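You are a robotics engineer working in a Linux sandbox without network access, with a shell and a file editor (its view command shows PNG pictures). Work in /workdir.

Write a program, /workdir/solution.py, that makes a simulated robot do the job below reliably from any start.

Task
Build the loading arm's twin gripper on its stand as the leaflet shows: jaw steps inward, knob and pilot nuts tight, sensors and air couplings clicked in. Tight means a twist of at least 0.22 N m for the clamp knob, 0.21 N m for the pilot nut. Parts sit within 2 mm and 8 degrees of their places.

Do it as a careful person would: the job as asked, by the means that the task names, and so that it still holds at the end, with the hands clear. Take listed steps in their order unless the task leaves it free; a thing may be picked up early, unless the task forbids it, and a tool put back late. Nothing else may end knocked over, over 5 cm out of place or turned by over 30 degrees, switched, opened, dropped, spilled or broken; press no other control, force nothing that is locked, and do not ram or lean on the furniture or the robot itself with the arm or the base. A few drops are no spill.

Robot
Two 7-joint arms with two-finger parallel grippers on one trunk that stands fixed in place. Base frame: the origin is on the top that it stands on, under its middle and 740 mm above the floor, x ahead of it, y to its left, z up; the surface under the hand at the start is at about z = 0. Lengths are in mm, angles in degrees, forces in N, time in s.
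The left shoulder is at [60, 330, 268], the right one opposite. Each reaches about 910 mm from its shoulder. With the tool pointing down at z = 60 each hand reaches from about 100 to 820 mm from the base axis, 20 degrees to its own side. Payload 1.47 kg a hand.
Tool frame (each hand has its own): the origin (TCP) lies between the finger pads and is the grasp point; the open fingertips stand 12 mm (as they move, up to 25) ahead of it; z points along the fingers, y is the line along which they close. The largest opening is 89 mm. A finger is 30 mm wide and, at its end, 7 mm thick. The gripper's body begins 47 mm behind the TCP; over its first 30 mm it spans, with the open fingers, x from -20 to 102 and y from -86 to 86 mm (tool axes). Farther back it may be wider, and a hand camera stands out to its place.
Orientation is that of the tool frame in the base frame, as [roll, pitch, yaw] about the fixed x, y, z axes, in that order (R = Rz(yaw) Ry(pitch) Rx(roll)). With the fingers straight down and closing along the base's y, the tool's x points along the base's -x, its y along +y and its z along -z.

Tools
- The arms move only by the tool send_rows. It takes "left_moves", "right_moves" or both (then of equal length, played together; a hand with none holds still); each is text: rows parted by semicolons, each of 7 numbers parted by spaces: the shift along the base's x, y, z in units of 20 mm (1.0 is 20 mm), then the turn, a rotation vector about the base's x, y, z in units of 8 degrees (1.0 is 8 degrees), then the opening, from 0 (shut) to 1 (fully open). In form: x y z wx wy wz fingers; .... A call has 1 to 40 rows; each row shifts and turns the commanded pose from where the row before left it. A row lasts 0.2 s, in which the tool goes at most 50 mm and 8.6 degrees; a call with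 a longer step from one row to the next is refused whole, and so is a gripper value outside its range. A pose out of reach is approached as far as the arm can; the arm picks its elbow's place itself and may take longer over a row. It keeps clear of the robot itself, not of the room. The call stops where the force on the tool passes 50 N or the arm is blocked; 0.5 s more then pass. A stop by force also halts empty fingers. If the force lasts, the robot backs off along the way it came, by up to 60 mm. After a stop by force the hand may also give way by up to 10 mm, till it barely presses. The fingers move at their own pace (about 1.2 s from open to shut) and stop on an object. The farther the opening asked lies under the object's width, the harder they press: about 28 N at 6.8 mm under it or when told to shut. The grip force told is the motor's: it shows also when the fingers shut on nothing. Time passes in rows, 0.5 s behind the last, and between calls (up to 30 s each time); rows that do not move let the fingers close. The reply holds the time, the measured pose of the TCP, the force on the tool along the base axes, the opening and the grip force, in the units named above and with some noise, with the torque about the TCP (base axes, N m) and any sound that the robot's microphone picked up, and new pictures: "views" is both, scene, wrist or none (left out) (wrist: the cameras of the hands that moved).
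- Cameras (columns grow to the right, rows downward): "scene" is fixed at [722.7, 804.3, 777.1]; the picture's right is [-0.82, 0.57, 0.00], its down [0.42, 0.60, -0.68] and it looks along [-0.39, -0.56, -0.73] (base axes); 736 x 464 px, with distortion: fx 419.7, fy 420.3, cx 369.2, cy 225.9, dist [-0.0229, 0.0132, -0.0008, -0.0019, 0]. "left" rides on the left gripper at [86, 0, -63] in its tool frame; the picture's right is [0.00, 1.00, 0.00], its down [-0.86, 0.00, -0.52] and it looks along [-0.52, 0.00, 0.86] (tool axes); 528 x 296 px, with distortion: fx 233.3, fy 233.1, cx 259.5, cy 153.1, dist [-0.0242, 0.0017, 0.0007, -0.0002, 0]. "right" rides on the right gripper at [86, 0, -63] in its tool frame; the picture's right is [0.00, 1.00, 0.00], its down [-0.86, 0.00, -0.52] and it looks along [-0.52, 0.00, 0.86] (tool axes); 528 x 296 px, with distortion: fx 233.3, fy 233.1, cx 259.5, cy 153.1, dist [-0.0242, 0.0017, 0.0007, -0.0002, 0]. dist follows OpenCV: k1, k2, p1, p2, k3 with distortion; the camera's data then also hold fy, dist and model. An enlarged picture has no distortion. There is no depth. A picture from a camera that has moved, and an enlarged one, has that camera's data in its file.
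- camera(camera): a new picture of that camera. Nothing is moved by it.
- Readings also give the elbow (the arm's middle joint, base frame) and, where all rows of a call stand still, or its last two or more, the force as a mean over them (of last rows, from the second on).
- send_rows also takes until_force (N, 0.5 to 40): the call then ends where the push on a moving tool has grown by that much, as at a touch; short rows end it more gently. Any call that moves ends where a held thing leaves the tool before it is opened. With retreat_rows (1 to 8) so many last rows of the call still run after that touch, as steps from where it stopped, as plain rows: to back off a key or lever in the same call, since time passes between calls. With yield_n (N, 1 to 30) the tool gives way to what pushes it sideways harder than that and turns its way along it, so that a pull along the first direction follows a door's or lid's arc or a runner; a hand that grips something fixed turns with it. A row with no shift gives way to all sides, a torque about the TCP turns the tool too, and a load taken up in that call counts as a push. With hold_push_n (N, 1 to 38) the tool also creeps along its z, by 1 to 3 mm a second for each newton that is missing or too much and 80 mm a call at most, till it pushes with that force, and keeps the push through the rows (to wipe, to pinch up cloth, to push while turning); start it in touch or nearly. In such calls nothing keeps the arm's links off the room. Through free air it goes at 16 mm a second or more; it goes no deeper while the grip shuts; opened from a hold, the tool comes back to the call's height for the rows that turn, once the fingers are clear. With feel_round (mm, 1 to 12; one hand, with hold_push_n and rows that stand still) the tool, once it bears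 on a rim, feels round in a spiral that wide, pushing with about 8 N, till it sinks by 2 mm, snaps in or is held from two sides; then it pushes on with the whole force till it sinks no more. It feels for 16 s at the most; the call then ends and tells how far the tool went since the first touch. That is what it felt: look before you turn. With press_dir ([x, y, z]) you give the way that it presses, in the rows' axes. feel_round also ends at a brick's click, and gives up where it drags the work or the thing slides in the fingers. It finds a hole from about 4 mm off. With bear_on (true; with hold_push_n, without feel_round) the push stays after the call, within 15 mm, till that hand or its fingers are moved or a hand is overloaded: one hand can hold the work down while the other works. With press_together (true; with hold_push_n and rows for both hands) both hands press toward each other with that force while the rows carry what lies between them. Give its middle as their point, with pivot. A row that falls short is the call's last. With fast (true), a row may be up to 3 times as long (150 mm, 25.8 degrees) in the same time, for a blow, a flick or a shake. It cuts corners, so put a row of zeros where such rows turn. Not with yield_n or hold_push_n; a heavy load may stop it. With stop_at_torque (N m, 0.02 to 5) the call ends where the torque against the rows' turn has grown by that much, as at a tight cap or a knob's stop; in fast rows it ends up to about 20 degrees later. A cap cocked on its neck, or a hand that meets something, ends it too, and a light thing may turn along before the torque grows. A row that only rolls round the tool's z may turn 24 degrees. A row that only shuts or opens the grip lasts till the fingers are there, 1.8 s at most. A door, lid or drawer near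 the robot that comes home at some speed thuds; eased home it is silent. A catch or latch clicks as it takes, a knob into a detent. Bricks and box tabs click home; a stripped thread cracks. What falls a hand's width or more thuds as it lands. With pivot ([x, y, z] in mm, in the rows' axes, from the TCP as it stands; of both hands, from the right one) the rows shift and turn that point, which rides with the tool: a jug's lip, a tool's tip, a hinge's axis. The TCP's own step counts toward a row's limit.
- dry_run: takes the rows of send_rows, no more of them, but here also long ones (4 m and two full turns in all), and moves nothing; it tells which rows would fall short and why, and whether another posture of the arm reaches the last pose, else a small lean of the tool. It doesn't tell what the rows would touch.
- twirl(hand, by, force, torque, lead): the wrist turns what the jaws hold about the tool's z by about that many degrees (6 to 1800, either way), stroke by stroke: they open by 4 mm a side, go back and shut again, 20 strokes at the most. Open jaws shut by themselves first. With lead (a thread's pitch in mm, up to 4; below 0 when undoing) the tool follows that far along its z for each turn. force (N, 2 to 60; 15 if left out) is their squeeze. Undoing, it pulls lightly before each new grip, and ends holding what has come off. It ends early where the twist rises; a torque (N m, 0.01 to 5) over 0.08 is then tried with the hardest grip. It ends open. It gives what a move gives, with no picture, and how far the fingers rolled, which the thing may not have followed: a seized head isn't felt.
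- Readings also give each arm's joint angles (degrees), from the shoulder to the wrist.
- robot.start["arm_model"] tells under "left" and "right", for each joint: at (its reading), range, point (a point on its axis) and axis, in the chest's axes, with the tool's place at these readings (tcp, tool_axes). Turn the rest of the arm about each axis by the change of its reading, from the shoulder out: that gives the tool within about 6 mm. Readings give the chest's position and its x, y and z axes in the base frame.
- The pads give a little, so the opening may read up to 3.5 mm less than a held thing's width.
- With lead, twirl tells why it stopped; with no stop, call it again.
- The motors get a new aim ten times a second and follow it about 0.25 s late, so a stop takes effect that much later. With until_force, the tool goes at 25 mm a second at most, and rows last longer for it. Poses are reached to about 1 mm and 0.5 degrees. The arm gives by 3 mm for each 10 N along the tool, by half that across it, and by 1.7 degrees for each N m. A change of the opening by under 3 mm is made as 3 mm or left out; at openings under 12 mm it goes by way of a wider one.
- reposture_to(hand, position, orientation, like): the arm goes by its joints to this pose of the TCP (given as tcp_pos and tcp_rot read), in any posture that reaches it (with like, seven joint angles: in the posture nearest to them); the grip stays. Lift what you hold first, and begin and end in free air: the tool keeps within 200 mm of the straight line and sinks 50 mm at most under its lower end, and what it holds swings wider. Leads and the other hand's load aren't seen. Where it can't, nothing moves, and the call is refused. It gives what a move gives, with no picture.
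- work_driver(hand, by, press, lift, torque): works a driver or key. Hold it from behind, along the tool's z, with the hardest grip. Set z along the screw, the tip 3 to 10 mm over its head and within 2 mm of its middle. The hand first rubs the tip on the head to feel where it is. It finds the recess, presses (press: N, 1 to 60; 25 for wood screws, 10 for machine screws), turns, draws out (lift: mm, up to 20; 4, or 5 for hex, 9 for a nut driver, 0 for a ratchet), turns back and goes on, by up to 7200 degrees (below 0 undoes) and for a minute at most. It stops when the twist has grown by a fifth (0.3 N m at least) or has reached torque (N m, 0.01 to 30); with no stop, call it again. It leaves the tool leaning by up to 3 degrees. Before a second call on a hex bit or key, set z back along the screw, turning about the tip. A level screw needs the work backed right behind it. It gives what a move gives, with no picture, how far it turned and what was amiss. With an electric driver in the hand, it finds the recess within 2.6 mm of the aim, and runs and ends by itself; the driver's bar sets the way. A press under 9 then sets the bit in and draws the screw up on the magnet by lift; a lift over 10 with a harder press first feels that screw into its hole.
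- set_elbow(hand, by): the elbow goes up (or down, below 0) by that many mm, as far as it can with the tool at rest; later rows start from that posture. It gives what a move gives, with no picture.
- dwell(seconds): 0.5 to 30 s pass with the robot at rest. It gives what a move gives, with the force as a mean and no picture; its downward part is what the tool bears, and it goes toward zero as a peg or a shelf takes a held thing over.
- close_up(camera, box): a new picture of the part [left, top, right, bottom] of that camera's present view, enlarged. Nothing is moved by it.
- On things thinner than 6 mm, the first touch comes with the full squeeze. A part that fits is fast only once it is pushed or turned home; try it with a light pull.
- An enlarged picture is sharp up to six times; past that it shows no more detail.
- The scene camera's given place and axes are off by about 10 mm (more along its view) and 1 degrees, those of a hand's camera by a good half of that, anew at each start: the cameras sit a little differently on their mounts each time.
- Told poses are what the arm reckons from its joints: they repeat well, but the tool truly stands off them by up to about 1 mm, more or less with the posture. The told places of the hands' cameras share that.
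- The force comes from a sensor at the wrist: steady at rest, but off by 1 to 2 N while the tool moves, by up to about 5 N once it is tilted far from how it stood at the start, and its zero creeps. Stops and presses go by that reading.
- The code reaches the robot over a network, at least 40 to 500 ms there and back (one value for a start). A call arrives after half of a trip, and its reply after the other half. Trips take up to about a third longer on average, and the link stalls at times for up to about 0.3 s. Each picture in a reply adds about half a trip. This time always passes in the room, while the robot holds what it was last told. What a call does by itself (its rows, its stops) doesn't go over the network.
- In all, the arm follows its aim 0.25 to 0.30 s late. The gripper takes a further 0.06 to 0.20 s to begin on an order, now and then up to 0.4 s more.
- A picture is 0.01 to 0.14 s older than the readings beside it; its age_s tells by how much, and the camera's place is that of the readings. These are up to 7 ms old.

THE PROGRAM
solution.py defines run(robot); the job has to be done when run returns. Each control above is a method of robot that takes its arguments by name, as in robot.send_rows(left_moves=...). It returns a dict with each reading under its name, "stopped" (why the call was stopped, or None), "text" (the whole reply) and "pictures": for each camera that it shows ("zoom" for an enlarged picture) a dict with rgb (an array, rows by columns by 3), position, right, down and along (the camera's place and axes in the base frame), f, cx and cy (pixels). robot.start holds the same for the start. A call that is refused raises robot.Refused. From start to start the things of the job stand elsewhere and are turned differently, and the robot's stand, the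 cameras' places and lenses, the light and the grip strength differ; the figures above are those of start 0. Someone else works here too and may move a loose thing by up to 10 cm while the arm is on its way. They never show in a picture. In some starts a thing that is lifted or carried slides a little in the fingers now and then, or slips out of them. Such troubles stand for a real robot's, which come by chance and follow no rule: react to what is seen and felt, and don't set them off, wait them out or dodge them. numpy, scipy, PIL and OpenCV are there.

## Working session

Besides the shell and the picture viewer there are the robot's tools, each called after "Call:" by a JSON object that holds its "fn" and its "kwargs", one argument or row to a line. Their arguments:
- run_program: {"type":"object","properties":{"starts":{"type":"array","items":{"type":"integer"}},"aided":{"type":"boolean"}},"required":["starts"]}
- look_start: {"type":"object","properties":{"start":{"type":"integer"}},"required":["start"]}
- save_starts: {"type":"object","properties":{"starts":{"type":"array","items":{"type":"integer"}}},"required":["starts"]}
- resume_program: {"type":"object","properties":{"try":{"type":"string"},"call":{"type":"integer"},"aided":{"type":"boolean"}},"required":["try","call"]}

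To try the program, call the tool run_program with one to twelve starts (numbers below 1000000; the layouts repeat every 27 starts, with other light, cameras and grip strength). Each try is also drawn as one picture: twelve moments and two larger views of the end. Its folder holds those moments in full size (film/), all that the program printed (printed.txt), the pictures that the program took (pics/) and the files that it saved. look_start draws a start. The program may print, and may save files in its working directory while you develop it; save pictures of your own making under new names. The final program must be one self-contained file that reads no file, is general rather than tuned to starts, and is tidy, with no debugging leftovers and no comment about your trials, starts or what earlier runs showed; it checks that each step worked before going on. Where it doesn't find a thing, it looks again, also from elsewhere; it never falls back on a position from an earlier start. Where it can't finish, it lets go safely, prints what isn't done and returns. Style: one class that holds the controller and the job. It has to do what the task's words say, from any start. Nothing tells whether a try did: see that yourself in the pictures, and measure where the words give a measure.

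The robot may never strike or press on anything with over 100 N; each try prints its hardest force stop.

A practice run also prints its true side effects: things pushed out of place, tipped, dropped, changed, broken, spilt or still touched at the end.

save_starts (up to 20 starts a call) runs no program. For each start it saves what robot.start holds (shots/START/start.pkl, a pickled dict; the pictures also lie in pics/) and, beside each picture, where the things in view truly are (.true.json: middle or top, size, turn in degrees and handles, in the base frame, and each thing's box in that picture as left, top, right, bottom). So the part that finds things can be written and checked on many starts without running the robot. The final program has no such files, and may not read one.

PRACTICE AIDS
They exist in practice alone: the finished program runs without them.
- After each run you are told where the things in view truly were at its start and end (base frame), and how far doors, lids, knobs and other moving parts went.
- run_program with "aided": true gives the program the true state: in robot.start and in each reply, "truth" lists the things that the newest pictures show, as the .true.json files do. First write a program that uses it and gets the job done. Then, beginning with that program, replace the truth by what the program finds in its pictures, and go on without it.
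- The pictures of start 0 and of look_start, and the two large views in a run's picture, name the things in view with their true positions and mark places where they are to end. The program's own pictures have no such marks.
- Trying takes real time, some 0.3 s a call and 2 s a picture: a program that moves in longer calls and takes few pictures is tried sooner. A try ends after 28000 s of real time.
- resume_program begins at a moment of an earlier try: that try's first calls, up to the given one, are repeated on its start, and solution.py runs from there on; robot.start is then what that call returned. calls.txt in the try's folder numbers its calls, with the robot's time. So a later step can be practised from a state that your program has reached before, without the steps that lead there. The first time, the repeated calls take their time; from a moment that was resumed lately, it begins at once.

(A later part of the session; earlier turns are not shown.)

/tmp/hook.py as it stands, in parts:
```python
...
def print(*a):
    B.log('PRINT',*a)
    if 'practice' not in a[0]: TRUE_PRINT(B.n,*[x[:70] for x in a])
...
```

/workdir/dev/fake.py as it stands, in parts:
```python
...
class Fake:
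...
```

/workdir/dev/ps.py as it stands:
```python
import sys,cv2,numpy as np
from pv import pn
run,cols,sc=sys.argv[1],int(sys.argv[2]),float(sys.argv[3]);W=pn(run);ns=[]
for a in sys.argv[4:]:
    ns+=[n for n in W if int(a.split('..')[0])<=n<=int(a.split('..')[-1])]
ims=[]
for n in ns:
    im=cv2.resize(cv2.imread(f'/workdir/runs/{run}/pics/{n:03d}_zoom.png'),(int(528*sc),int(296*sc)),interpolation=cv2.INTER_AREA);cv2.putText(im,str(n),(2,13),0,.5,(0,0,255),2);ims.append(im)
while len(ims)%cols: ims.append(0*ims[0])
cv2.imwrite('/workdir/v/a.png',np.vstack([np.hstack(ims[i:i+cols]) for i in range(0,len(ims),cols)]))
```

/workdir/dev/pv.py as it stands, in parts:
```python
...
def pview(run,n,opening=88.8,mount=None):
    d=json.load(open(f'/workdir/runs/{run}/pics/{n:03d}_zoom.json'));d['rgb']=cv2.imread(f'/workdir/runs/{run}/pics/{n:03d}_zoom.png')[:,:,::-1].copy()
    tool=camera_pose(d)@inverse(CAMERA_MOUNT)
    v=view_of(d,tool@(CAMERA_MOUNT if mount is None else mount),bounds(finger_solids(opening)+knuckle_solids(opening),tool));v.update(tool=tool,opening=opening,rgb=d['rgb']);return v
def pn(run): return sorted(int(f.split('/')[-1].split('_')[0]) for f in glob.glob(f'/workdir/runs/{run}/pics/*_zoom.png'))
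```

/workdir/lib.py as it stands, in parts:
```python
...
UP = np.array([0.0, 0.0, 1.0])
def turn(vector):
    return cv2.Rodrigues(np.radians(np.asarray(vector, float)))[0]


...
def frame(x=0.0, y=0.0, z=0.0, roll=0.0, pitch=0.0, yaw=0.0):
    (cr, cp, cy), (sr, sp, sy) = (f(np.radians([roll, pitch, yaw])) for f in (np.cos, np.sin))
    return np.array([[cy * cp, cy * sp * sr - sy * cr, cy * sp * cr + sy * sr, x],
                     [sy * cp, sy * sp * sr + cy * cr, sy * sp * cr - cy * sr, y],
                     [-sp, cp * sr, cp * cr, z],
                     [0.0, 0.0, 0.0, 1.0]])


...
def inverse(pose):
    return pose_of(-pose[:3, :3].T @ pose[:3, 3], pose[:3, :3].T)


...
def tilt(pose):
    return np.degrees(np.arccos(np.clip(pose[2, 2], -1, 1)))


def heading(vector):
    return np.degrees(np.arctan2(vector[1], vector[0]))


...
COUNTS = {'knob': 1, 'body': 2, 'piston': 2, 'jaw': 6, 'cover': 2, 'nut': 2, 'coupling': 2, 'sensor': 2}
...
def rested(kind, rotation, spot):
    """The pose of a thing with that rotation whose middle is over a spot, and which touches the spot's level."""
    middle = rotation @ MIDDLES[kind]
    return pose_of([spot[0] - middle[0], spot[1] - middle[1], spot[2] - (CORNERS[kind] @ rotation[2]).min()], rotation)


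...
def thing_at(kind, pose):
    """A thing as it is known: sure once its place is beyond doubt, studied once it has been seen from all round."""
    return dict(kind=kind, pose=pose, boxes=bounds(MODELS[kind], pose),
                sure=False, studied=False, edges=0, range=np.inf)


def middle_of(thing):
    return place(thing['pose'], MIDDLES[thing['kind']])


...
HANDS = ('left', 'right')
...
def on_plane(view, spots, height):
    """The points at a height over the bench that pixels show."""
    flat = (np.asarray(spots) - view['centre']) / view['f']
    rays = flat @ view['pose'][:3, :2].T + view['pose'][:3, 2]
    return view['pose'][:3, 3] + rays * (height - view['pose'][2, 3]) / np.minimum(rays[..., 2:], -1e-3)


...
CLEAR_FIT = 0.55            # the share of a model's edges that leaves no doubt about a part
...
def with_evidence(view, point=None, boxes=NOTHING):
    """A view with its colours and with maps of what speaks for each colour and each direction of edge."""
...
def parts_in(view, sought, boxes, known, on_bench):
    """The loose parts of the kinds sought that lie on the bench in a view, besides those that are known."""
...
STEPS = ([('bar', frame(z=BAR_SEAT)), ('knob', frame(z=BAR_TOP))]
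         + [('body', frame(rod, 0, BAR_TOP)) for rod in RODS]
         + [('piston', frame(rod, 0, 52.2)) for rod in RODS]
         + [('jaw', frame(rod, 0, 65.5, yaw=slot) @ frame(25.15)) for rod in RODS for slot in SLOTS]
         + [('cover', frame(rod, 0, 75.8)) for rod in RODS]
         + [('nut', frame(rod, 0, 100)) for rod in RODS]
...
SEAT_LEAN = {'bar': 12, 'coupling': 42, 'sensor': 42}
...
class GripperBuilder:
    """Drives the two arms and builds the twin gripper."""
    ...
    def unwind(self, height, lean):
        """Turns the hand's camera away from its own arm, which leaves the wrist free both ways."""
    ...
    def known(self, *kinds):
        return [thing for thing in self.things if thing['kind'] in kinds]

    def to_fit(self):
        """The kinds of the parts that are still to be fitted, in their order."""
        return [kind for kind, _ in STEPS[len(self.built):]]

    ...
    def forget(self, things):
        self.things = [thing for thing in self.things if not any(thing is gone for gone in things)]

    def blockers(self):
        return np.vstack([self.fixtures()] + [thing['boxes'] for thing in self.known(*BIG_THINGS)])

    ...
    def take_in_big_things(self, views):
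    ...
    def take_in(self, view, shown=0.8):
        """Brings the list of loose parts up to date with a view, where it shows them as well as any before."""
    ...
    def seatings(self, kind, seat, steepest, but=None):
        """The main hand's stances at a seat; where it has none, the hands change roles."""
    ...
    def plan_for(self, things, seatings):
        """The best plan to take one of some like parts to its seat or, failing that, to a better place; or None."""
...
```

```bash
cd /workdir && cat dev/plan_sim.py | head -50; cat dev/pv.py; cat dev/fake.py | head -60; sed -n '895,978p' solution.py; sed -n 1626,1647p solution.py; sed -n 1676,1688p solution.py
```

```text
# kinematic run of the whole job with truth in place of vision
from vw import *
from fake import Fake
import lib,sys,time
class F(Fake):
    def send_rows(s,**k):
        r=Fake.send_rows(s,**k);h=s.b.hand
        if s.r[h+'_width']<1: s.r[h+'_width']=s.w
        s.r['stopped']=None;s.r['text']='heard: snap';return dict(s.r)
    def set_elbow(s,hand,by): return s.put(hand)
    def dry_run(s,**k): return dict(text='',stopped=None)
    def twirl(s,hand,**k): s.T[hand]=raised(s.T[hand],-ENTRY[s.kind]+5);s.r[hand+'_width']=s.w+14;return dict(s.put(hand),**{'stopped':'torque asked','fingers rolled':2300})
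class B(GripperBuilder):
    def calibrate(s): s.mounts[s.hand]=CAMERA_MOUNT
    def look(s,*a,**k): return dict(tool=s.tool())
    def search_round(s,p): pass
    def drag(s,p):
        s.log.append('DRAG%s L%d'%('' if p['hand']==s.main else '/S',180-tilt(p['take']['tool'])));GripperBuilder.drag(s,p);t=p['thing']
        if not any(t is x for x in s.things): s.things.append(dict(thing_at(t['kind'],rested(t['kind'],t['pose'][:3,:3],(middle_of(t)+p['shift'])*[1,1,0])),sure=True))
    def search(s,p,*a):
        pass
    def find_leaflet(s):
        s.leaflet=s.true_leaflet
    def inspect(s,t): return t
    def see_held(s,v): return np.zeros(2)
    def lower(s,t,f): s.go(t);return True
    def see_stand(s,*a): return s.stand
    def seen_height(s,*a): return 0
    def grasp(s,p):
        k=p['thing']['kind'];s.robot.w=grips(k)[p['grip']]['width'];s.robot.kind=k
        lean=180-tilt(p['take']['tool'])
        s.log.append('%s%s%s:%d%s'%(k[:2],'' if p['hand']==s.main else '/S','' if p['goal'] is None else '*',p['cost'],'L%d'%lean if lean>1 else ''))
        GripperBuilder.grasp(s,p)
    def travel(s,g,*a,**k):
        r=GripperBuilder.travel(s,g,*a,**k)
        if not r: s.log.append('!')
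        return r
def world(n):
    r=F(n);b=B(r);r.b=b;b.log=[];T=truth(n);t=T[0][1];b.bench=frame(*t['centre'][:2],yaw={22:-90,23:-90}.get(n,-135 if t['centre'][1]>0 else -45))@frame(0,-140)
    for b.hand in HANDS: b.unwind(345,0)
    b.main,b.side=sorted(HANDS,key=lambda h:gap(b.bench,frame(*SHOULDERS[h]))[0]);b.hand=b.side
    yaw=min((-135,-90,-45),key=lambda y:abs(y-heading(b.bench[:,0])))
    S=frame(*t['centre'][:2],yaw=yaw)@frame(0,-140)
    if gap(S,b.bench)[0]>30: S=frame(*b.bench[:2,3],yaw=yaw)
    if n in(0,1,4,8): S=pickle.load(open(f'runs/007_start{n}/cal2.pk','rb'))[1]
    Bp=frame(*t['centre'],yaw=t['yaw'],roll={4:-17,8:-20}.get(n,0))@frame(z=-43)
    L={6:(-20,250,-2),7:(-55,214,-5.5),9:(0,232,0),10:(60,242,0),11:(-88,200,-2),12:(-21,204,1),16:(-68,222,0)}.get(n,(0,245,0))
    b.leaflet=b.true_leaflet=S@frame(L[0],L[1],yaw=L[2])
    b.stand=b.bench=S;b.find_stand=lambda:None
    b.things=[thing_at('bar',Bp),thing_at('rack',S@frame(300,95.5)),thing_at('rest',S@frame(0,140))]
# views of a plain run, from its pics folder
from vw import *
def pview(run,n,opening=88.8,mount=None):
    d=json.load(open(f'/workdir/runs/{run}/pics/{n:03d}_zoom.json'));d['rgb']=cv2.imread(f'/workdir/runs/{run}/pics/{n:03d}_zoom.png')[:,:,::-1].copy()
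    tool=camera_pose(d)@inverse(CAMERA_MOUNT)
    v=view_of(d,tool@(CAMERA_MOUNT if mount is None else mount),bounds(finger_solids(opening)+knuckle_solids(opening),tool));v.update(tool=tool,opening=opening,rgb=d['rgb']);return v
def pn(run): return sorted(int(f.split('/')[-1].split('_')[0]) for f in glob.glob(f'/workdir/runs/{run}/pics/*_zoom.png'))
# kinematic stand-in robot for checking code paths offline
import pickle,numpy as np,lib
from lib import *
class Fake:
    class Refused(Exception):pass
    def __init__(s,n):
        s.start=pickle.load(open(f'/workdir/shots/{n}/start.pkl','rb'));s.r={k:v for k,v in s.start.items() if k!='pictures'}
        s.T={h:frame(*s.r[h+'_tcp_pos'],*s.r[h+'_tcp_rot']) for h in HANDS}
    def put(s,h):
        T=s.T[h];s.r[h+'_tcp_pos']=T[:3,3].round(1).tolist();s.r[h+'_tcp_rot']=Rotation.from_matrix(T[:3,:3]).as_euler('xyz',degrees=True).tolist()
        p=posture(h,T)
        if p: s.r[h+'_joint angles']=p[0].round().tolist();s.r[h+'_elbow']=p[1].tolist()
        return dict(s.r)
    def reposture_to(s,hand,position,orientation,like): s.T[hand]=frame(*position,*orientation);s.r['t']+=3;return s.put(hand)
    def send_rows(s,left_moves=None,right_moves=None,**k):
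        h='left' if left_moves else 'right';R=(left_moves or right_moves).split(';');assert len(R)<=40
        for r in R:
            v=np.array(r.split(),float);assert np.linalg.norm(v[:3])<=2.5 and np.linalg.norm(v[3:6])*8<=8.6,v
            s.T[h]=nudged(s.T[h],v[:6]*[20,20,20,8,8,8]);s.r[h+'_width']=v[6]*89
        s.r['t']+=1+.2*len(R);return s.put(h)
    def close_up(s,camera,box): return dict(pictures=dict(zoom=s.start['pictures'][camera]))
    """Whether a fit shows a real part; where one is expected, it may be as pale as the bench."""
    colour = thing['colour'] + 0.4 * expected
    return thing['edges'] > 0.33 and colour > 0.3 and thing['edges'] + colour / 2 > 0.7


def plausible(view, tries, boxes):
    """The real parts that some tried poses lead to, the best first."""
    found = [examined([view], kind, pose, boxes) for _, pose, kind in tries]
    return sorted((thing for thing in found if convincing(thing) and not overlaps(thing, boxes)),
                  key=lambda thing: -thing['evidence'])


def part_at(view, pixel, kinds, boxes):
    """The loose part that explains the picture round a pixel best, or None."""
    spot = on_plane(view, pixel, 12) * [1, 1, 0]
    rough = []
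    for kind in kinds:
        reach = 30 if kind == 'body' else 16
        tries = [(*slid(view, kind, rested(kind, rotation, spot), reach, False), kind) for rotation in attitudes(kind)]
        tries.sort(key=lambda entry: -entry[0])
        rough += tries[:8] + [entry for entry in tries[8:] if lies_as_usual(kind, entry[1])][:8]
    most = max(entry[0] for entry in rough)
    closer = [(*slid(view, kind, pose, 5, True), kind) for evidence, pose, kind in rough if evidence > 0.3 * most]
    closer.sort(key=lambda entry: -entry[0] * (1 if lies_as_usual(entry[2], entry[1]) else 0.85))
    found = plausible(view, closer[:5], boxes)
    if found and found[0]['kind'] == 'jaw' and found[0]['edges'] < CLEAR_FIT:
        # Seen end on, a jaw has much the same outline whichever way it points.
        spot = middle_of(found[0]) * [1, 1, 0]
        tries = [(*slid(view, 'jaw', rested('jaw', turn(yaw * UP), spot), 14, True), 'jaw') for yaw in range(0, 360, 6)]
        found += plausible(view, sorted(tries, key=lambda entry: -entry[0])[:3], boxes)
    return max(found, key=lambda thing: thing['evidence'], default=None)


def overlaps(thing, boxes):
    return (distances(boxes, place(thing['pose'], filling(thing['kind']))) < 0).any(0).mean() > 0.15


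def accounted_for(view, marks, boxes, on_bench):
    """Which of the marked pixels show the fingers, bounding shapes or something off the bench."""
    y, x = np.nonzero(marks[::3, ::3] > 0.2)
    points = on_plane(view, 3 * np.c_[x, y], 1)
    covered = np.zeros(marks[::3, ::3].shape, bool)
    covered[y, x] = hidden_by(grown(np.vstack([boxes, view['fingers']]), 2.5), points, view['pose'][:3, 3])
    covered[y, x] |= ~on_bench(points)
    return np.kron(covered, np.ones((3, 3), bool))[:marks.shape[0], :marks.shape[1]]


def kinds_at(view, pixel, scale):
    """The kinds of part that the colours round a pixel leave possible."""
    x, y = np.int32(pixel)
    reach = int(14 * scale)
    area = {colour: hue[max(y - reach, 0):y + reach, max(x - reach, 0):x + reach].sum() / scale ** 2
            for colour, hue in view['hues'].items()}
    needs = {'cover': area['red'] > 120, 'piston': area['yellow'] > 120, 'sensor': area['yellow'] > 50,
             'coupling': area['yellow'] > 15 and area['white'] + area['blue'] > 10,
             'jaw': area['black'] > 70, 'knob': area['black'] > 250,
             'nut': area['grey'] > 150, 'body': area['grey'] > 300}
    return [kind for kind, possible in needs.items() if possible]


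def parts_in(view, sought, boxes, known, on_bench):
    """The loose parts of the kinds sought that lie on the bench in a view, besides those that are known."""
    eye, hues = view['pose'][:3, 3], view['hues']
    left = np.float32(view['odd'] * (1 - np.maximum.reduce([hues['blue'], hues['green'], hues['wood']])))
    scale = view['f'] / np.linalg.norm(on_plane(view, np.array(left.shape[::-1]) / 2, 10) - eye)
    found = []
    for thing in known:
        left[cover_of(view, MODELS[thing['kind']], thing['pose'])] = 0
    left[accounted_for(view, left, boxes, on_bench)] = 0
    surround = blurred(np.float32(view['odd']), 30 * scale)
    for _ in range(24):
        bulk = blurred(left, 4 * scale) * (surround < 0.85)
        y, x = np.unravel_index(bulk.argmax(), bulk.shape)
        if bulk[y, x] < 0.42:
            break
        others = np.vstack([boxes] + [thing['boxes'] for thing in known + found])
        kinds = [kind for kind in kinds_at(view, (x, y), scale) if kind in sought]
        thing = part_at(view, (x, y), kinds, others) if kinds else None
        if thing:
            found.append(thing)
            left[cover_of(view, MODELS[thing['kind']], thing['pose'])] = 0
        cv2.circle(left, (int(x), int(y)), int((6 if thing else 14) * scale), 0, -1)
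    return found

    def place_stand(self, views, least):
        """Tells whether views show the stand, and notes its rough place, with the leaflet on its far side."""
        poses = rough_poses(views, 'stand', 'green', least=least)
        if poses:
            self.stand = self.bench = poses[0]
            self.leaflet = poses[0] @ frame(y=190)
        return bool(poses)

    def find_stand(self):
        """Finds the stand roughly, shifting the arms till it shows, and gives the work to the nearer hand."""
        cameras = (*HANDS, 'scene')
        pictures = [self.start_pictures[camera] for camera in cameras]
        for height, lean, least in ((345, 0, 0.7), (460, 25, 0.7), (520, 40, 0.7), (400, 10, 0.55), (345, 0, 0.3)):
            for self.hand in HANDS:
                self.unwind(height, lean)
            if any(self.place_stand([view_of(picture, camera_pose(picture), NOTHING)], least) for picture in pictures):
                self.main, self.side = sorted(HANDS, key=lambda hand: gap(self.stand, frame(*SHOULDERS[hand]))[0])
                self.hand = self.side
                return
            pictures = [self.call('camera', camera=camera)['pictures'][camera] for camera in cameras]
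        raise Setback('the stand is not in sight')

    def find_leaflet(self):
        """Measures where the leaflet stands, which the arms must keep clear of."""
        middle, facing = place(self.bench, [0, 260, 110]), heading(self.bench[:, 1])
        for turned in (150, -150, 180, 120, -120, 90, -90):
            if self.travel([vantage(middle, facing + turned, lean, 400) for lean in (-20, -10, 0)], FULL_OPENING):
                view = self.look()
                rough = leaflet_in(with_evidence(view, middle), self.bench)
                pose, share = fit_pose([view], LEAFLET, rough, [6, 6, 0, 0, 0, 2], [6, 4, 4, 3, 2, 2])
                if share > 0.36:
                    self.leaflet = pose
                    return
        raise Setback('the leaflet is not in sight')
```

```bash
cd /workdir && cat > /tmp/t10.py <<'E'
from pv import *
from fake import Fake
import time,sys
run='036_start80016';p=np.array([637,-495,15.])
r=Fake(0);b=GripperBuilder(r)
for b.hand in HANDS: b.unwind(345,0)
b.main,b.side='right','left';b.hand='right'
S=frame(368,-269,0,yaw=-45);b.stand=b.bench=S;b.leaflet=S@frame(0,245);b.built=STEPS[:11];b.mounts={'left':1,'right':1}
rack=thing_at('rack',S@frame(300,95.5));rest=thing_at('rest',S@frame(0,140));b.things=[rack,rest]
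def show(t): return t['kind'],middle_of(t).round().tolist(),round(tilt(t['pose'])),round(heading(t['pose'][:,0])),round(t['edges'],2),round(t.get('shown',0),2)
if sys.argv[1]=='p':
    t=thing_at('jaw',rested('jaw',turn(-88*UP),p*[1,1,0]));b.things.append(t)
    for k in range(6,12):
        b.built=[s for i,s in enumerate(STEPS[:12]) if i!=k]
        se=b.seatings('jaw',STEPS[k][1],SEAT_LEAN.get('jaw',1));t0=time.time();pl=b.plan_for([t],se)
        print(k,(S@STEPS[k][1])[:3,3].round(),pl and (round(pl['cost']),pl['goal'] is None,pl['hand']),round(time.time()-t0,1))
    views=[pview(run,n) for n in pn(run) if 50<=n<=130 and n in (50,51,54,55,61,62,67,68,72,73,78,79,82,83,88,89)]
    b.built=[];b.things=[thing_at('bar',S@frame(0,140,12))];b.take_in_big_things(views)
    for t in b.things[1:]: print(show(t),(inverse(S)@t['pose'])[:3,3].round())
else:
    for n in (50,78,79,356,377,378,486,538,542,611,612):
        v=with_evidence(pview(run,n),boxes=b.blockers())
        print(n,[show(t) for t in parts_in(v,b.to_fit(),b.blockers(),[],b.on_bench) if np.linalg.norm(middle_of(t)-p)<150],flush=True)
E
(timeout 100 ./py /tmp/t10.py p > /tmp/o1 2>&1 &) ; timeout 100 ./py /tmp/t10.py v; sleep 3; cat /tmp/o1; timeout 30 ./py dev/ps.py 036_start80016 5 0.48 345..435
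```

```text
50 [('jaw', [640.0, -496.0, 14.0], 0, -91, np.float64(0.68), np.float64(1.0)), ('jaw', [508.0, -459.0, 14.0], 0, -118, np.float64(0.65), np.float64(1.0)), ('jaw', [550.0, -380.0, 14.0], 0, -64, np.float64(0.65), np.float64(1.0)), ('coupling', [758.0, -425.0, 8.0], 94, -19, np.float64(0.74), np.float64(1.0))]
78 [('jaw', [634.0, -491.0, 14.0], 0, -89, np.float64(0.69), np.float64(1.0)), ('jaw', [502.0, -456.0, 14.0], 0, -120, np.float64(0.71), np.float64(0.88)), ('coupling', [751.0, -420.0, 8.0], 94, -17, np.float64(0.71), np.float64(1.0))]
79 [('jaw', [634.0, -491.0, 14.0], 0, -89, np.float64(0.71), np.float64(1.0)), ('jaw', [502.0, -456.0, 14.0], 0, -120, np.float64(0.71), np.float64(0.88)), ('coupling', [751.0, -420.0, 8.0], 94, -17, np.float64(0.71), np.float64(1.0))]
356 [('jaw', [639.0, -496.0, 14.0], 0, -91, np.float64(0.63), np.float64(1.0)), ('coupling', [757.0, -425.0, 8.0], 94, -18, np.float64(0.76), np.float64(1.0))]
377 [('jaw', [634.0, -491.0, 14.0], 0, -90, np.float64(0.72), np.float64(1.0)), ('coupling', [751.0, -421.0, 8.0], 94, -18, np.float64(0.78), np.float64(1.0))]
378 [('jaw', [634.0, -491.0, 14.0], 0, -89, np.float64(0.69), np.float64(1.0)), ('nut', [746.0, -419.0, 14.0], 90, 73, np.float64(0.58), np.float64(1.0))]
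486 [('jaw', [536.0, -555.0, 14.0], 0, -152, np.float64(0.39), np.float64(0.62)), ('jaw', [625.0, -492.0, 14.0], 0, -82, np.float64(0.69), np.float64(1.0)), ('jaw', [504.0, -545.0, 14.0], 0, -61, np.float64(0.34), np.float64(1.0))]
538 [('jaw', [634.0, -487.0, 14.0], 0, -86, np.float64(0.74), np.float64(1.0))]
542 [('jaw', [640.0, -494.0, 14.0], 0, -89, np.float64(0.75), np.float64(1.0)), ('coupling', [757.0, -423.0, 8.0], 94, -19, np.float64(0.76), np.float64(1.0))]
611 [('jaw', [632.0, -494.0, 14.0], 0, -89, np.float64(0.71), np.float64(1.0)), ('coupling', [750.0, -423.0, 8.0], 94, -19, np.float64(0.71), np.float64(1.0))]
612 [('jaw', [632.0, -494.0, 14.0], 0, -89, np.float64(0.72), np.float64(0.62)), ('coupling', [750.0, -423.0, 8.0], 94, -19, np.float64(0.7), np.float64(1.0))]
6 [ 326. -191.   66.] (26, True, 'right') 0.2
7 [ 284. -202.   66.] (28, True, 'right') 0.2
8 [ 314. -233.   66.] (28, True, 'right') 0.2
9 [ 446. -311.   66.] (27, True, 'right') 0.2
10 [ 404. -323.   66.] (28, True, 'right') 0.2
11 [ 435. -353.   66.] (27, True, 'right') 0.2
('rack', [644.0, -410.0, 8.0], 0, -45, np.float64(0.66), 0) [295.  96.   0.]
```

View /workdir/v/a.png

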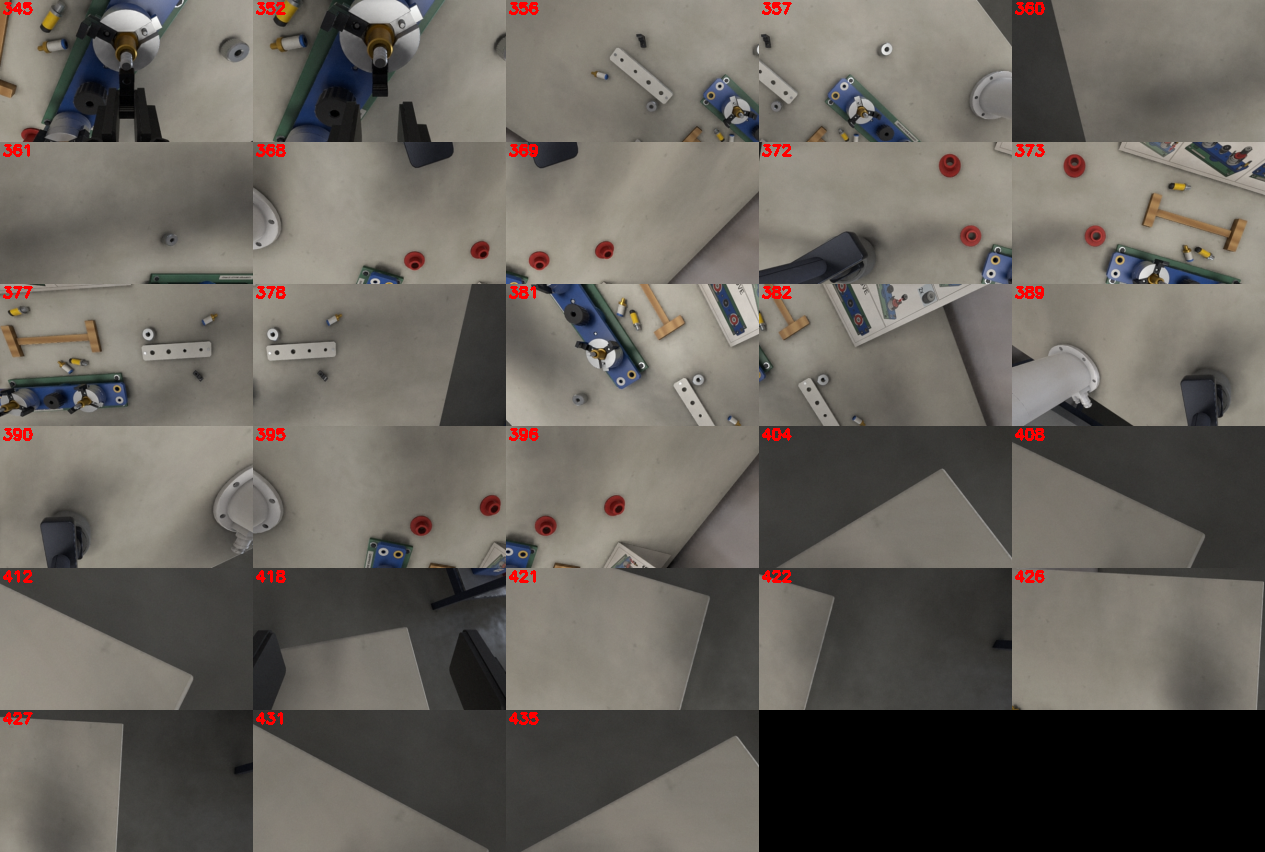

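```bash
cd /workdir && cat > /tmp/t11.py <<'E'
from pv import *
from fake import Fake
import time,sys
run='036_start80016';p=np.array([637,-495,15.])
r=Fake(0);b=GripperBuilder(r)
for b.hand in HANDS: b.unwind(345,0)
b.main,b.side='right','left';b.hand='right'
S=frame(368,-269,0,yaw=-45);b.stand=b.bench=S;b.leaflet=S@frame(0,245);b.mounts={'left':1,'right':1}
b.things=[thing_at('rack',S@frame(295,96)),thing_at('rest',S@frame(0,140))]
def show(t): return t['kind'],middle_of(t).round().tolist(),round(tilt(t['pose'])),float(round(t['edges'],2)),round(t['range']),bool(t['sure'])
for n in (50,51,54,55,78,79,116,117,356,357,377,378,538,542,611):
    if n==116: b.built=STEPS[:1]
    if n==356: b.built=STEPS[:11];b.forget([t for t in b.known('jaw','knob','body','piston') if np.linalg.norm(middle_of(t)-p)>40])
    b.take_in(with_evidence(pview(run,n),boxes=b.blockers()))
    print(n,[show(t) for t in b.known(*COUNTS) if np.linalg.norm(middle_of(t)-p)<40],flush=True)
E
timeout 100 ./py /tmp/t11.py; cat mk.sh; cat dev/h_survey.py; sed -n 1,70p dev/hook.py
```

```text
50 [('jaw', [640.0, -496.0, 14.0], 0, 0.68, 511, True)]
51 [('jaw', [640.0, -496.0, 14.0], 0, 0.68, 511, True)]
54 [('jaw', [638.0, -493.0, 14.0], 0, 0.68, 363, True)]
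55 [('jaw', [639.0, -493.0, 14.0], 0, 0.67, 363, True)]
78 [('jaw', [639.0, -493.0, 14.0], 0, 0.67, 363, True)]
79 [('jaw', [639.0, -493.0, 14.0], 0, 0.67, 363, True)]
116 [('jaw', [639.0, -493.0, 14.0], 0, 0.67, 363, True)]
117 [('jaw', [639.0, -493.0, 14.0], 0, 0.67, 363, True)]
356 [('jaw', [639.0, -493.0, 14.0], 0, 0.67, 363, True)]
357 [('jaw', [639.0, -493.0, 14.0], 0, 0.67, 363, True)]
377 [('jaw', [639.0, -493.0, 14.0], 0, 0.67, 363, True)]
378 [('jaw', [639.0, -493.0, 14.0], 0, 0.67, 363, True)]
538 [('jaw', [639.0, -493.0, 14.0], 0, 0.67, 363, True)]
542 [('jaw', [640.0, -494.0, 14.0], 0, 0.75, 349, True)]
611 [('jaw', [632.0, -494.0, 14.0], 0, 0.71, 320, True)]
#!/bin/bash
# [DROP=p] [LIMIT=s] [EXTRA=file] mk.sh [STOP] [RESUME]
cd /workdir; sed -e "s#^STOP=99#STOP=${1:-99}#" -e "s#^RESUME=None#RESUME=${2:+'$2' or }None#" -e "s#^DROP=0#DROP=${DROP:-0}#" -e "s#^GROUPS=0#GROUPS=${GR:-0}#" -e "s#^LIMIT=9000#LIMIT=${LIMIT:-9000}#" dev/hook.py > /tmp/hook.py; ./py build.py /tmp/hook.py $EXTRA; cp solution.py /tmp/sol.py; ./py build.py; cp /tmp/sol.py solution.py
import pickle, time
def run(robot):
    b=GripperBuilder(robot); n=[0]; t0=time.time()
    cu=robot.close_up
    def keep(tag,hand,**k):
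        class R:
            start=robot.start
            def close_up(s,**a):
                r=robot.close_up(**a); s.p=r['pictures']['zoom']; return r
        r=R(); b.robot=r; v=b.look(hand,**k); b.robot=robot
        pickle.dump(dict(pic=dict(r.p),tool=v['tool'],opening=v['opening'],hand=hand,stand=b.stand,joints=b.readings[hand+'_joint angles']),open('v%02d_%s.pkl'%(n[0],tag),'wb')); n[0]+=1
        return v
    def rep(tag,h): print(tag,h,b.readings['t'],round(time.time()-t0),b.readings[h+'_tcp_pos'],b.readings[h+'_joint angles'],np.round(posture(h,b.tool(h))[0]) if posture(h,b.tool(h)) else None,b.readings['stopped'],flush=True)
    b.find_stand()
    b.things=[dict(boxes=bounds([block(-700,700,-400,450,0,50,'white'),block(-200,200,20,240,0,105,'white')],b.stand))]
    b.unwind(b.side);rep('unw',b.side)
    keep('fing',b.side,middle=(260,235),zoom=1.7)
    b.park(b.side);rep('park',b.side)
    h=b.main
    b.unwind(h);rep('unw',h)
    keep('fing',h,middle=(260,235),zoom=1.7)
    c=place(b.stand,[0,0,20]);out=heading(c-SHOULDERS[h])
    for u,yaw,lean in((0,0,15),(-60,-70,0),(60,-135,-10),(60,70,25),(-60,135,5)):
        p=place(b.stand,[u,0,20])
        ok=b.travel(h,[vantage(p,out+yaw*k,lean*j,d) for k,j,d in((1,1,230),(1,0,240),(.8,0,260))]);rep('cal %s'%ok,h)
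        keep('cal',h)
    keep('fing',h,middle=(260,235),zoom=1.7)
    b.follow(h,[b.aim[h]],40);keep('fing',h,middle=(260,215),zoom=2.5)
    b.follow(h,[b.aim[h]],89)
    grid=place(b.stand,[(u,v,10) for u in range(-560,681,40) for v in range(-320,401,40)])
    fixed=np.vstack([bounds(MAST,frame()),*OWN_BASE.values(),bounds(SURROUNDINGS,b.stand)])
    grid=grid[(distances(fixed,grid).min(0)>15)&(grid[:,0]>-60)]
    boxes=b.obstacles(h)
    cands=[arm_pose(h,[be,r,z,0,-le,ro]) for be in range(-160,161,20) for r,z,le,ro in((260,280,0,0),(260,280,25,0),(400,280,18,0),(520,260,18,0),(620,260,30,0),(700,280,45,0),(300,260,10,90),(300,260,10,-90))]
    cands=[c for c in cands if clearance(h,c,hand_balls(89.),boxes)>25]
    def cover(c):
        cam=c@CAMERA_MOUNT;l=place(inverse(cam),grid);px=[260,153]+233*l[:,:2]/np.maximum(l[:,2:],1);d=np.linalg.norm(l,axis=1)
        return (px[:,0]>20)&(px[:,0]<508)&(px[:,1]>20)&(px[:,1]<178)&(d<560)&(cam[2,3]/d>.6)&~hidden_by(fixed,grid,cam[:3,3])
    cov=np.array([cover(c) for c in cands]);un=np.ones(len(grid),bool)
    print('cands',len(cands),'grid',len(grid),'coverable',cov.any(0).sum())
    for i in range(9):
        gain=(cov&un).sum(1)
        if gain.max()<6:break
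        k=np.argmax(gain/(1+np.array([gap(c,b.aim[h])[0] for c in cands])/1200))
        ok=b.travel(h,[cands[k]]);rep('survey %s %d'%(ok,gain[k]),h)
        if ok:
            un&=~cov[k]
            for m in((0,0),(528,0)):keep('sur',h,middle=m,zoom=1.5)
        cov[k]=False
    print('left',un.sum())
import pickle, time, os, traceback
RESUME=None
STOP=99
DROP=0
GROUPS=0
LIMIT=9000
TRUE_PRINT=print
KINDN={'carrier bar':'bar','gripper body':'body','wedge piston':'piston','jaw cover':'cover','stepped jaw':'jaw','clamp knob':'knob','pilot nut':'nut','jaw sensor':'sensor','air coupling':'coupling'}
class Enough(Exception): pass
class Dev(GripperBuilder):
    n=0;k=0;drop_in=None;drops=0;truth=();t_step=None;dice=None;fails=()
    def log(s,*a):
        with open('log.txt','a') as f: TRUE_PRINT('%d %.0f'%(s.n,s.readings['t']),*a,file=f)
    def call(s,control,**a):
        if time.time()-T0>LIMIT: raise Enough
        try: r=GripperBuilder.call(s,control,**a)
        except Setback: s.n+=1;raise
        s.n+=1;h=s.hand
        if r.get('truth'): s.truth=r['truth']
        if control=='close_up': s.pic=r['pictures']['zoom'];return r
        if control=='camera': return r
        if control=='dry_run':
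            if 'short' in r['text']: s.log(' . dry',r['text'][:170])
            return r
        extra=[l for l in r['text'].split('\n') if not l.startswith(('left_','right_','t:','chest','truth')) and 'joints allow' not in l]
        extra=[l.replace('the force on the tool changed by as much as was asked; the commanded pose now lies on the row\'s line, as far along as the tool got','force').replace('hand out of reach, approached as far as the arm can','OOR') for l in extra]
        o={k:v for k,v in a.items() if k not in('views','left_moves','right_moves','hand','press_dir','position','orientation','like')}
        mv=a.get(h+'_moves','')
        s.log(' .',control[:5],mv.count(';')+1,o or '',np.round(r[h+'_tcp_pos'],1),'F',r[h+'_contact_force'],'w',r[h+'_width'],'J3 %d J7 %d'%tuple(r[h+'_joint angles'][i] for i in(2,6)),'E%d'%(np.linalg.norm(posture(h,s.tool())[1]-r[h+'_elbow']) if posture(h,s.tool()) else -1),[e for e in extra if not e.startswith('stops so far')] or '')
        return r
    def look(s,*a,**k):
        v=GripperBuilder.look(s,*a,**k);v['n']=s.n
        p=s.pic;pickle.dump(dict(pic=dict(rgb=None,png=cv2.imencode('.png',p['rgb'])[1],f=p['f'],cx=p['cx'],cy=p['cy']),tool=v['tool'],opening=v['opening'],hand=s.hand,mount=s.mounts.get(s.hand,CAMERA_MOUNT),stand=s.stand,bench=s.bench,leaflet=s.leaflet,built=len(s.built),held=s.held,things=[dict(t) for t in s.things],truth=s.truth),open('w%04d.pkl'%s.n,'wb'))
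        return v
    def rel(s,t):
        m=middle_of(t);tr=[(np.linalg.norm(np.array(x['centre'])-m),x) for x in s.truth if KINDN.get(x['name'])==t['kind']]
        tr=min(tr,key=lambda e:e[0]) if tr else None
        return '%s%s y%d t%d e%.2f c%.2f%s%s'%(t['kind'],place(inverse(s.stand),m).round().astype(int),heading((inverse(s.stand)@t['pose'])[:,0]),tilt(t['pose']),t.get('edges',0),t.get('colour',0),'' if t['sure'] else '?',' <T %.0f t%.0f>'%(tr[0],tr[1].get('tilt',-1)) if tr else '')
    def now(s):
        k=s.to_fit()[0];return '; '.join(s.rel(t) for t in s.things if t['kind']==k or not t['sure'])
    def calibrate(s):
        GripperBuilder.calibrate(s);s.log('CAL',s.hand,(inverse(CAMERA_MOUNT)@s.mounts[s.hand])[:3,3].round(1),s.stand[:3,3].round(1),heading(s.stand[:,0]).round(2))
    def search(s,p,*a):
        c=time.process_time();n=s.n
        GripperBuilder.search(s,p,*a);s.log('SEARCH',s.hand,len(p),'from',n,'cpu %d'%(time.process_time()-c),{k:len(s.known(k)) for k in MODELS if s.known(k)})
        s.log('   ','; '.join(s.rel(t) for t in s.things) if len(p)>300 else s.now())
    def study(s,t):
        c=time.process_time();n=s.n;b=s.rel(t);GripperBuilder.study(s,t);s.log('STUDY from',n,'cpu %d'%(time.process_time()-c),b,'=>',s.now())
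    def choose(s,*a):
        c=time.process_time();r=GripperBuilder.choose(s,*a)
        if time.process_time()-c>10: s.log('CHOOSE cpu %d'%(time.process_time()-c))
        return r
    def drag(s,p):
        s.log('DRAG',p['hand'],s.rel(p['thing']),p['shift'].round(),'lean %d'%(180-tilt(p['take']['tool'])),p['take']['tool'][:3,3].round(1));return GripperBuilder.drag(s,p)
    def regain(s,*a):
        n=s.n;r=GripperBuilder.regain(s,*a)
        if s.n>n: s.log('REGAIN',bool(r))
        return r
    def lose(s,*a):
        s.drop_in=None;s.log('LOSE',a,place(inverse(s.stand),s.tool()[:3,3]).round());GripperBuilder.lose(s,*a)
    def inspect(s,t):
        b=s.rel(t);r=GripperBuilder.inspect(s,t);s.log('INSPECT',b,'->',s.rel(r) if r else 'None '+s.now());return r
    def grasp(s,p):
        s.log('GRASP',s.hand,p['thing']['kind'],'move' if p['goal'] is not None else 'direct','cost %d lean %d open %d w%d'%(p['cost'],180-tilt(p['take']['tool']),p['take']['opening'],grips(p['thing']['kind'])[p['grip']]['width']),p['take']['tool'][:3,3].round(1))
        GripperBuilder.grasp(s,p);s.drop_in=None
        k=p['thing']['kind']
        if s.dice is None: s.dice=np.random.default_rng(int(abs(s.stand[0,3])*1000))
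        if s.dice.random()<(DROP.get(k,DROP.get('*',0)) if isinstance(DROP,dict) else DROP)*(1,.25,0)[min(s.drops,2)]:
            s.drop_in=int(s.dice.choice([s.dice.integers(4,12),s.dice.integers(10,45),s.dice.integers(10,45),s.dice.integers(30,70)]))
    def follow(s,poses,opening=None,**o):
```

```bash
cd /workdir && timeout 30 ./py dev/ps.py 036_start80016 5 0.48 404..477; cat > /tmp/t12.py <<'E'
from pv import *
run='036_start80016'
for n in (404,408,412,418,435,439,444,462,466,469):
    v=pview(run,n);print(n,on_plane(v,np.array([v['rgb'].shape[1]/2,v['rgb'].shape[0]/2]),10).round(),v['tool'][:3,3].round())
print(CLEAR_FIT)
E
./py /tmp/t12.py; grep -h -i "real\|wall" runs/035_start54/log.txt runs/035_start54/printed.txt | head -5; tail -2 runs/035_start54/log.txt
```

```text
404 [ 649. -978.   10.] [ 622. -868.  115.]
408 [ 649. -974.   10.] [ 541. -942.  115.]
412 [ 649. -973.   10.] [ 510. -932.  188.]
418 [ 643. -972.   10.] [ 688. -901.  103.]
435 [ 680. -951.   10.] [ 649. -846.  111.]
439 [ 680. -951.   10.] [ 641. -813.  184.]
444 [  733. -1156.    10.] [ 707. -874.  148.]
462 [ 771. -857.   10.] [ 660. -847.  112.]
466 [ 772. -860.   10.] [ 725. -759.  112.]
469 [ 772. -858.   10.] [ 713. -727.  185.]
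0.55
70 108 STEP 0 bar real 219 cpu 73
87 179 STEP 1 knob real 319 cpu 82
140 472 STEP 2 body real 718 cpu 104
built 2 () t 472.2 real 718 cpu 104 MB 204
140 472 STEP 2 body real 718 cpu 104
140 472 PRINT Not fitted: body, body, piston, piston, jaw, jaw, jaw, jaw, jaw, jaw, cover, cover, nut, nut, coupling, coupling, sensor, sensor.
```

View /workdir/v/a.png

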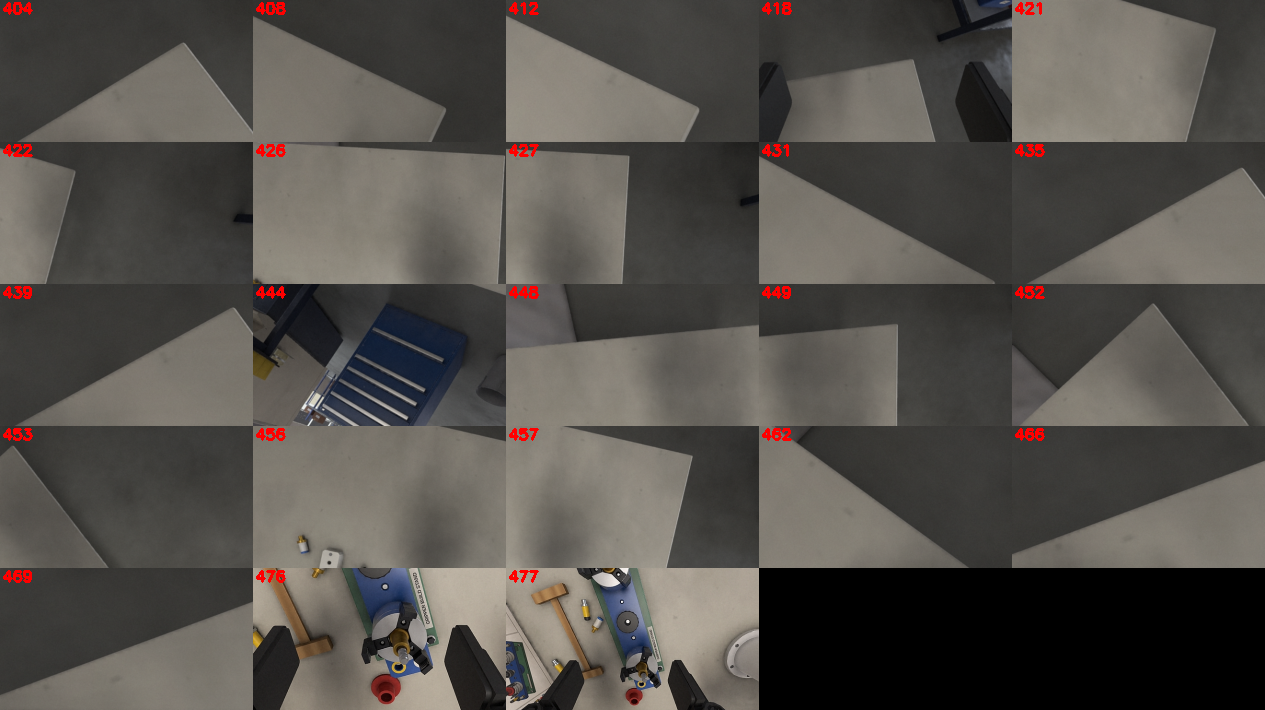

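```bash
cd /workdir && for r in $(ls runs | cut -c1-3 | sort -u); do l=$(cat runs/${r}_*/printed.txt 2>/dev/null | grep -h "^built" | sed 's/built \([0-9]*\).* t \([0-9]*\)[.0-9]* real \([0-9]*\).*/\1:\2:\3/' | tr '\n' ' '); [ -n "$l" ] && echo "$r n=$(ls -d runs/${r}_* | wc -l) $l"; done
```

```text
008 n=2 3:448:804 3:433:802 
009 n=4 8:852:1768 2:465:880 8:625:1445 5:696:1412 
012 n=8 19:4142:6970 19:3225:5606 15:2544:4639 20:1635:3503 
014 n=12 0:115:392 0:98:444 0:100:455 0:90:437 0:108:488 0:96:426 0:103:383 0:104:427 0:102:407 0:120:482 0:98:459 0:109:400 
015 n=12 20:1853:3615 10:1832:2651 15:2429:3948 20:1683:3385 19:2622:4524 15:1773:3191 20:1522:3081 20:1821:3620 11:1709:2522 0:59:61 10:1898:3286 0:162:518 
018 n=3 0:792:1347 1:775:1301 1:353:587 
019 n=11 8:1601:4205 5:1788:4202 9:1720:4203 9:1502:4202 11:1683:4200 8:1527:4202 5:1976:4203 5:1767:4202 10:1841:4202 10:1877:4203 10:1707:4507 
020 n=12 20:2197:4036 20:2061:3948 20:1698:3349 20:2125:4192 20:2473:4382 20:2094:4063 20:1886:3693 20:2788:4678 20:3004:5429 20:1785:3552 20:1777:3716 20:2565:4691 
021 n=1 20:1789:548 
022 n=12 20:2028:4078 20:2401:4890 20:1763:3793 20:1873:3990 20:1844:3879 20:1996:4231 19:2003:4208 20:2122:4212 20:1812:3986 20:1855:3933 20:2638:5071 20:2083:4251 
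028 n=12 1:167:418 1:205:472 1:178:460 1:168:439 0:168:468 1:188:487 1:173:485 1:200:465 1:156:292 1:153:327 1:248:556 1:172:413 
035 n=4 2:472:718 2:476:713 2:447:671 2:438:619 
```

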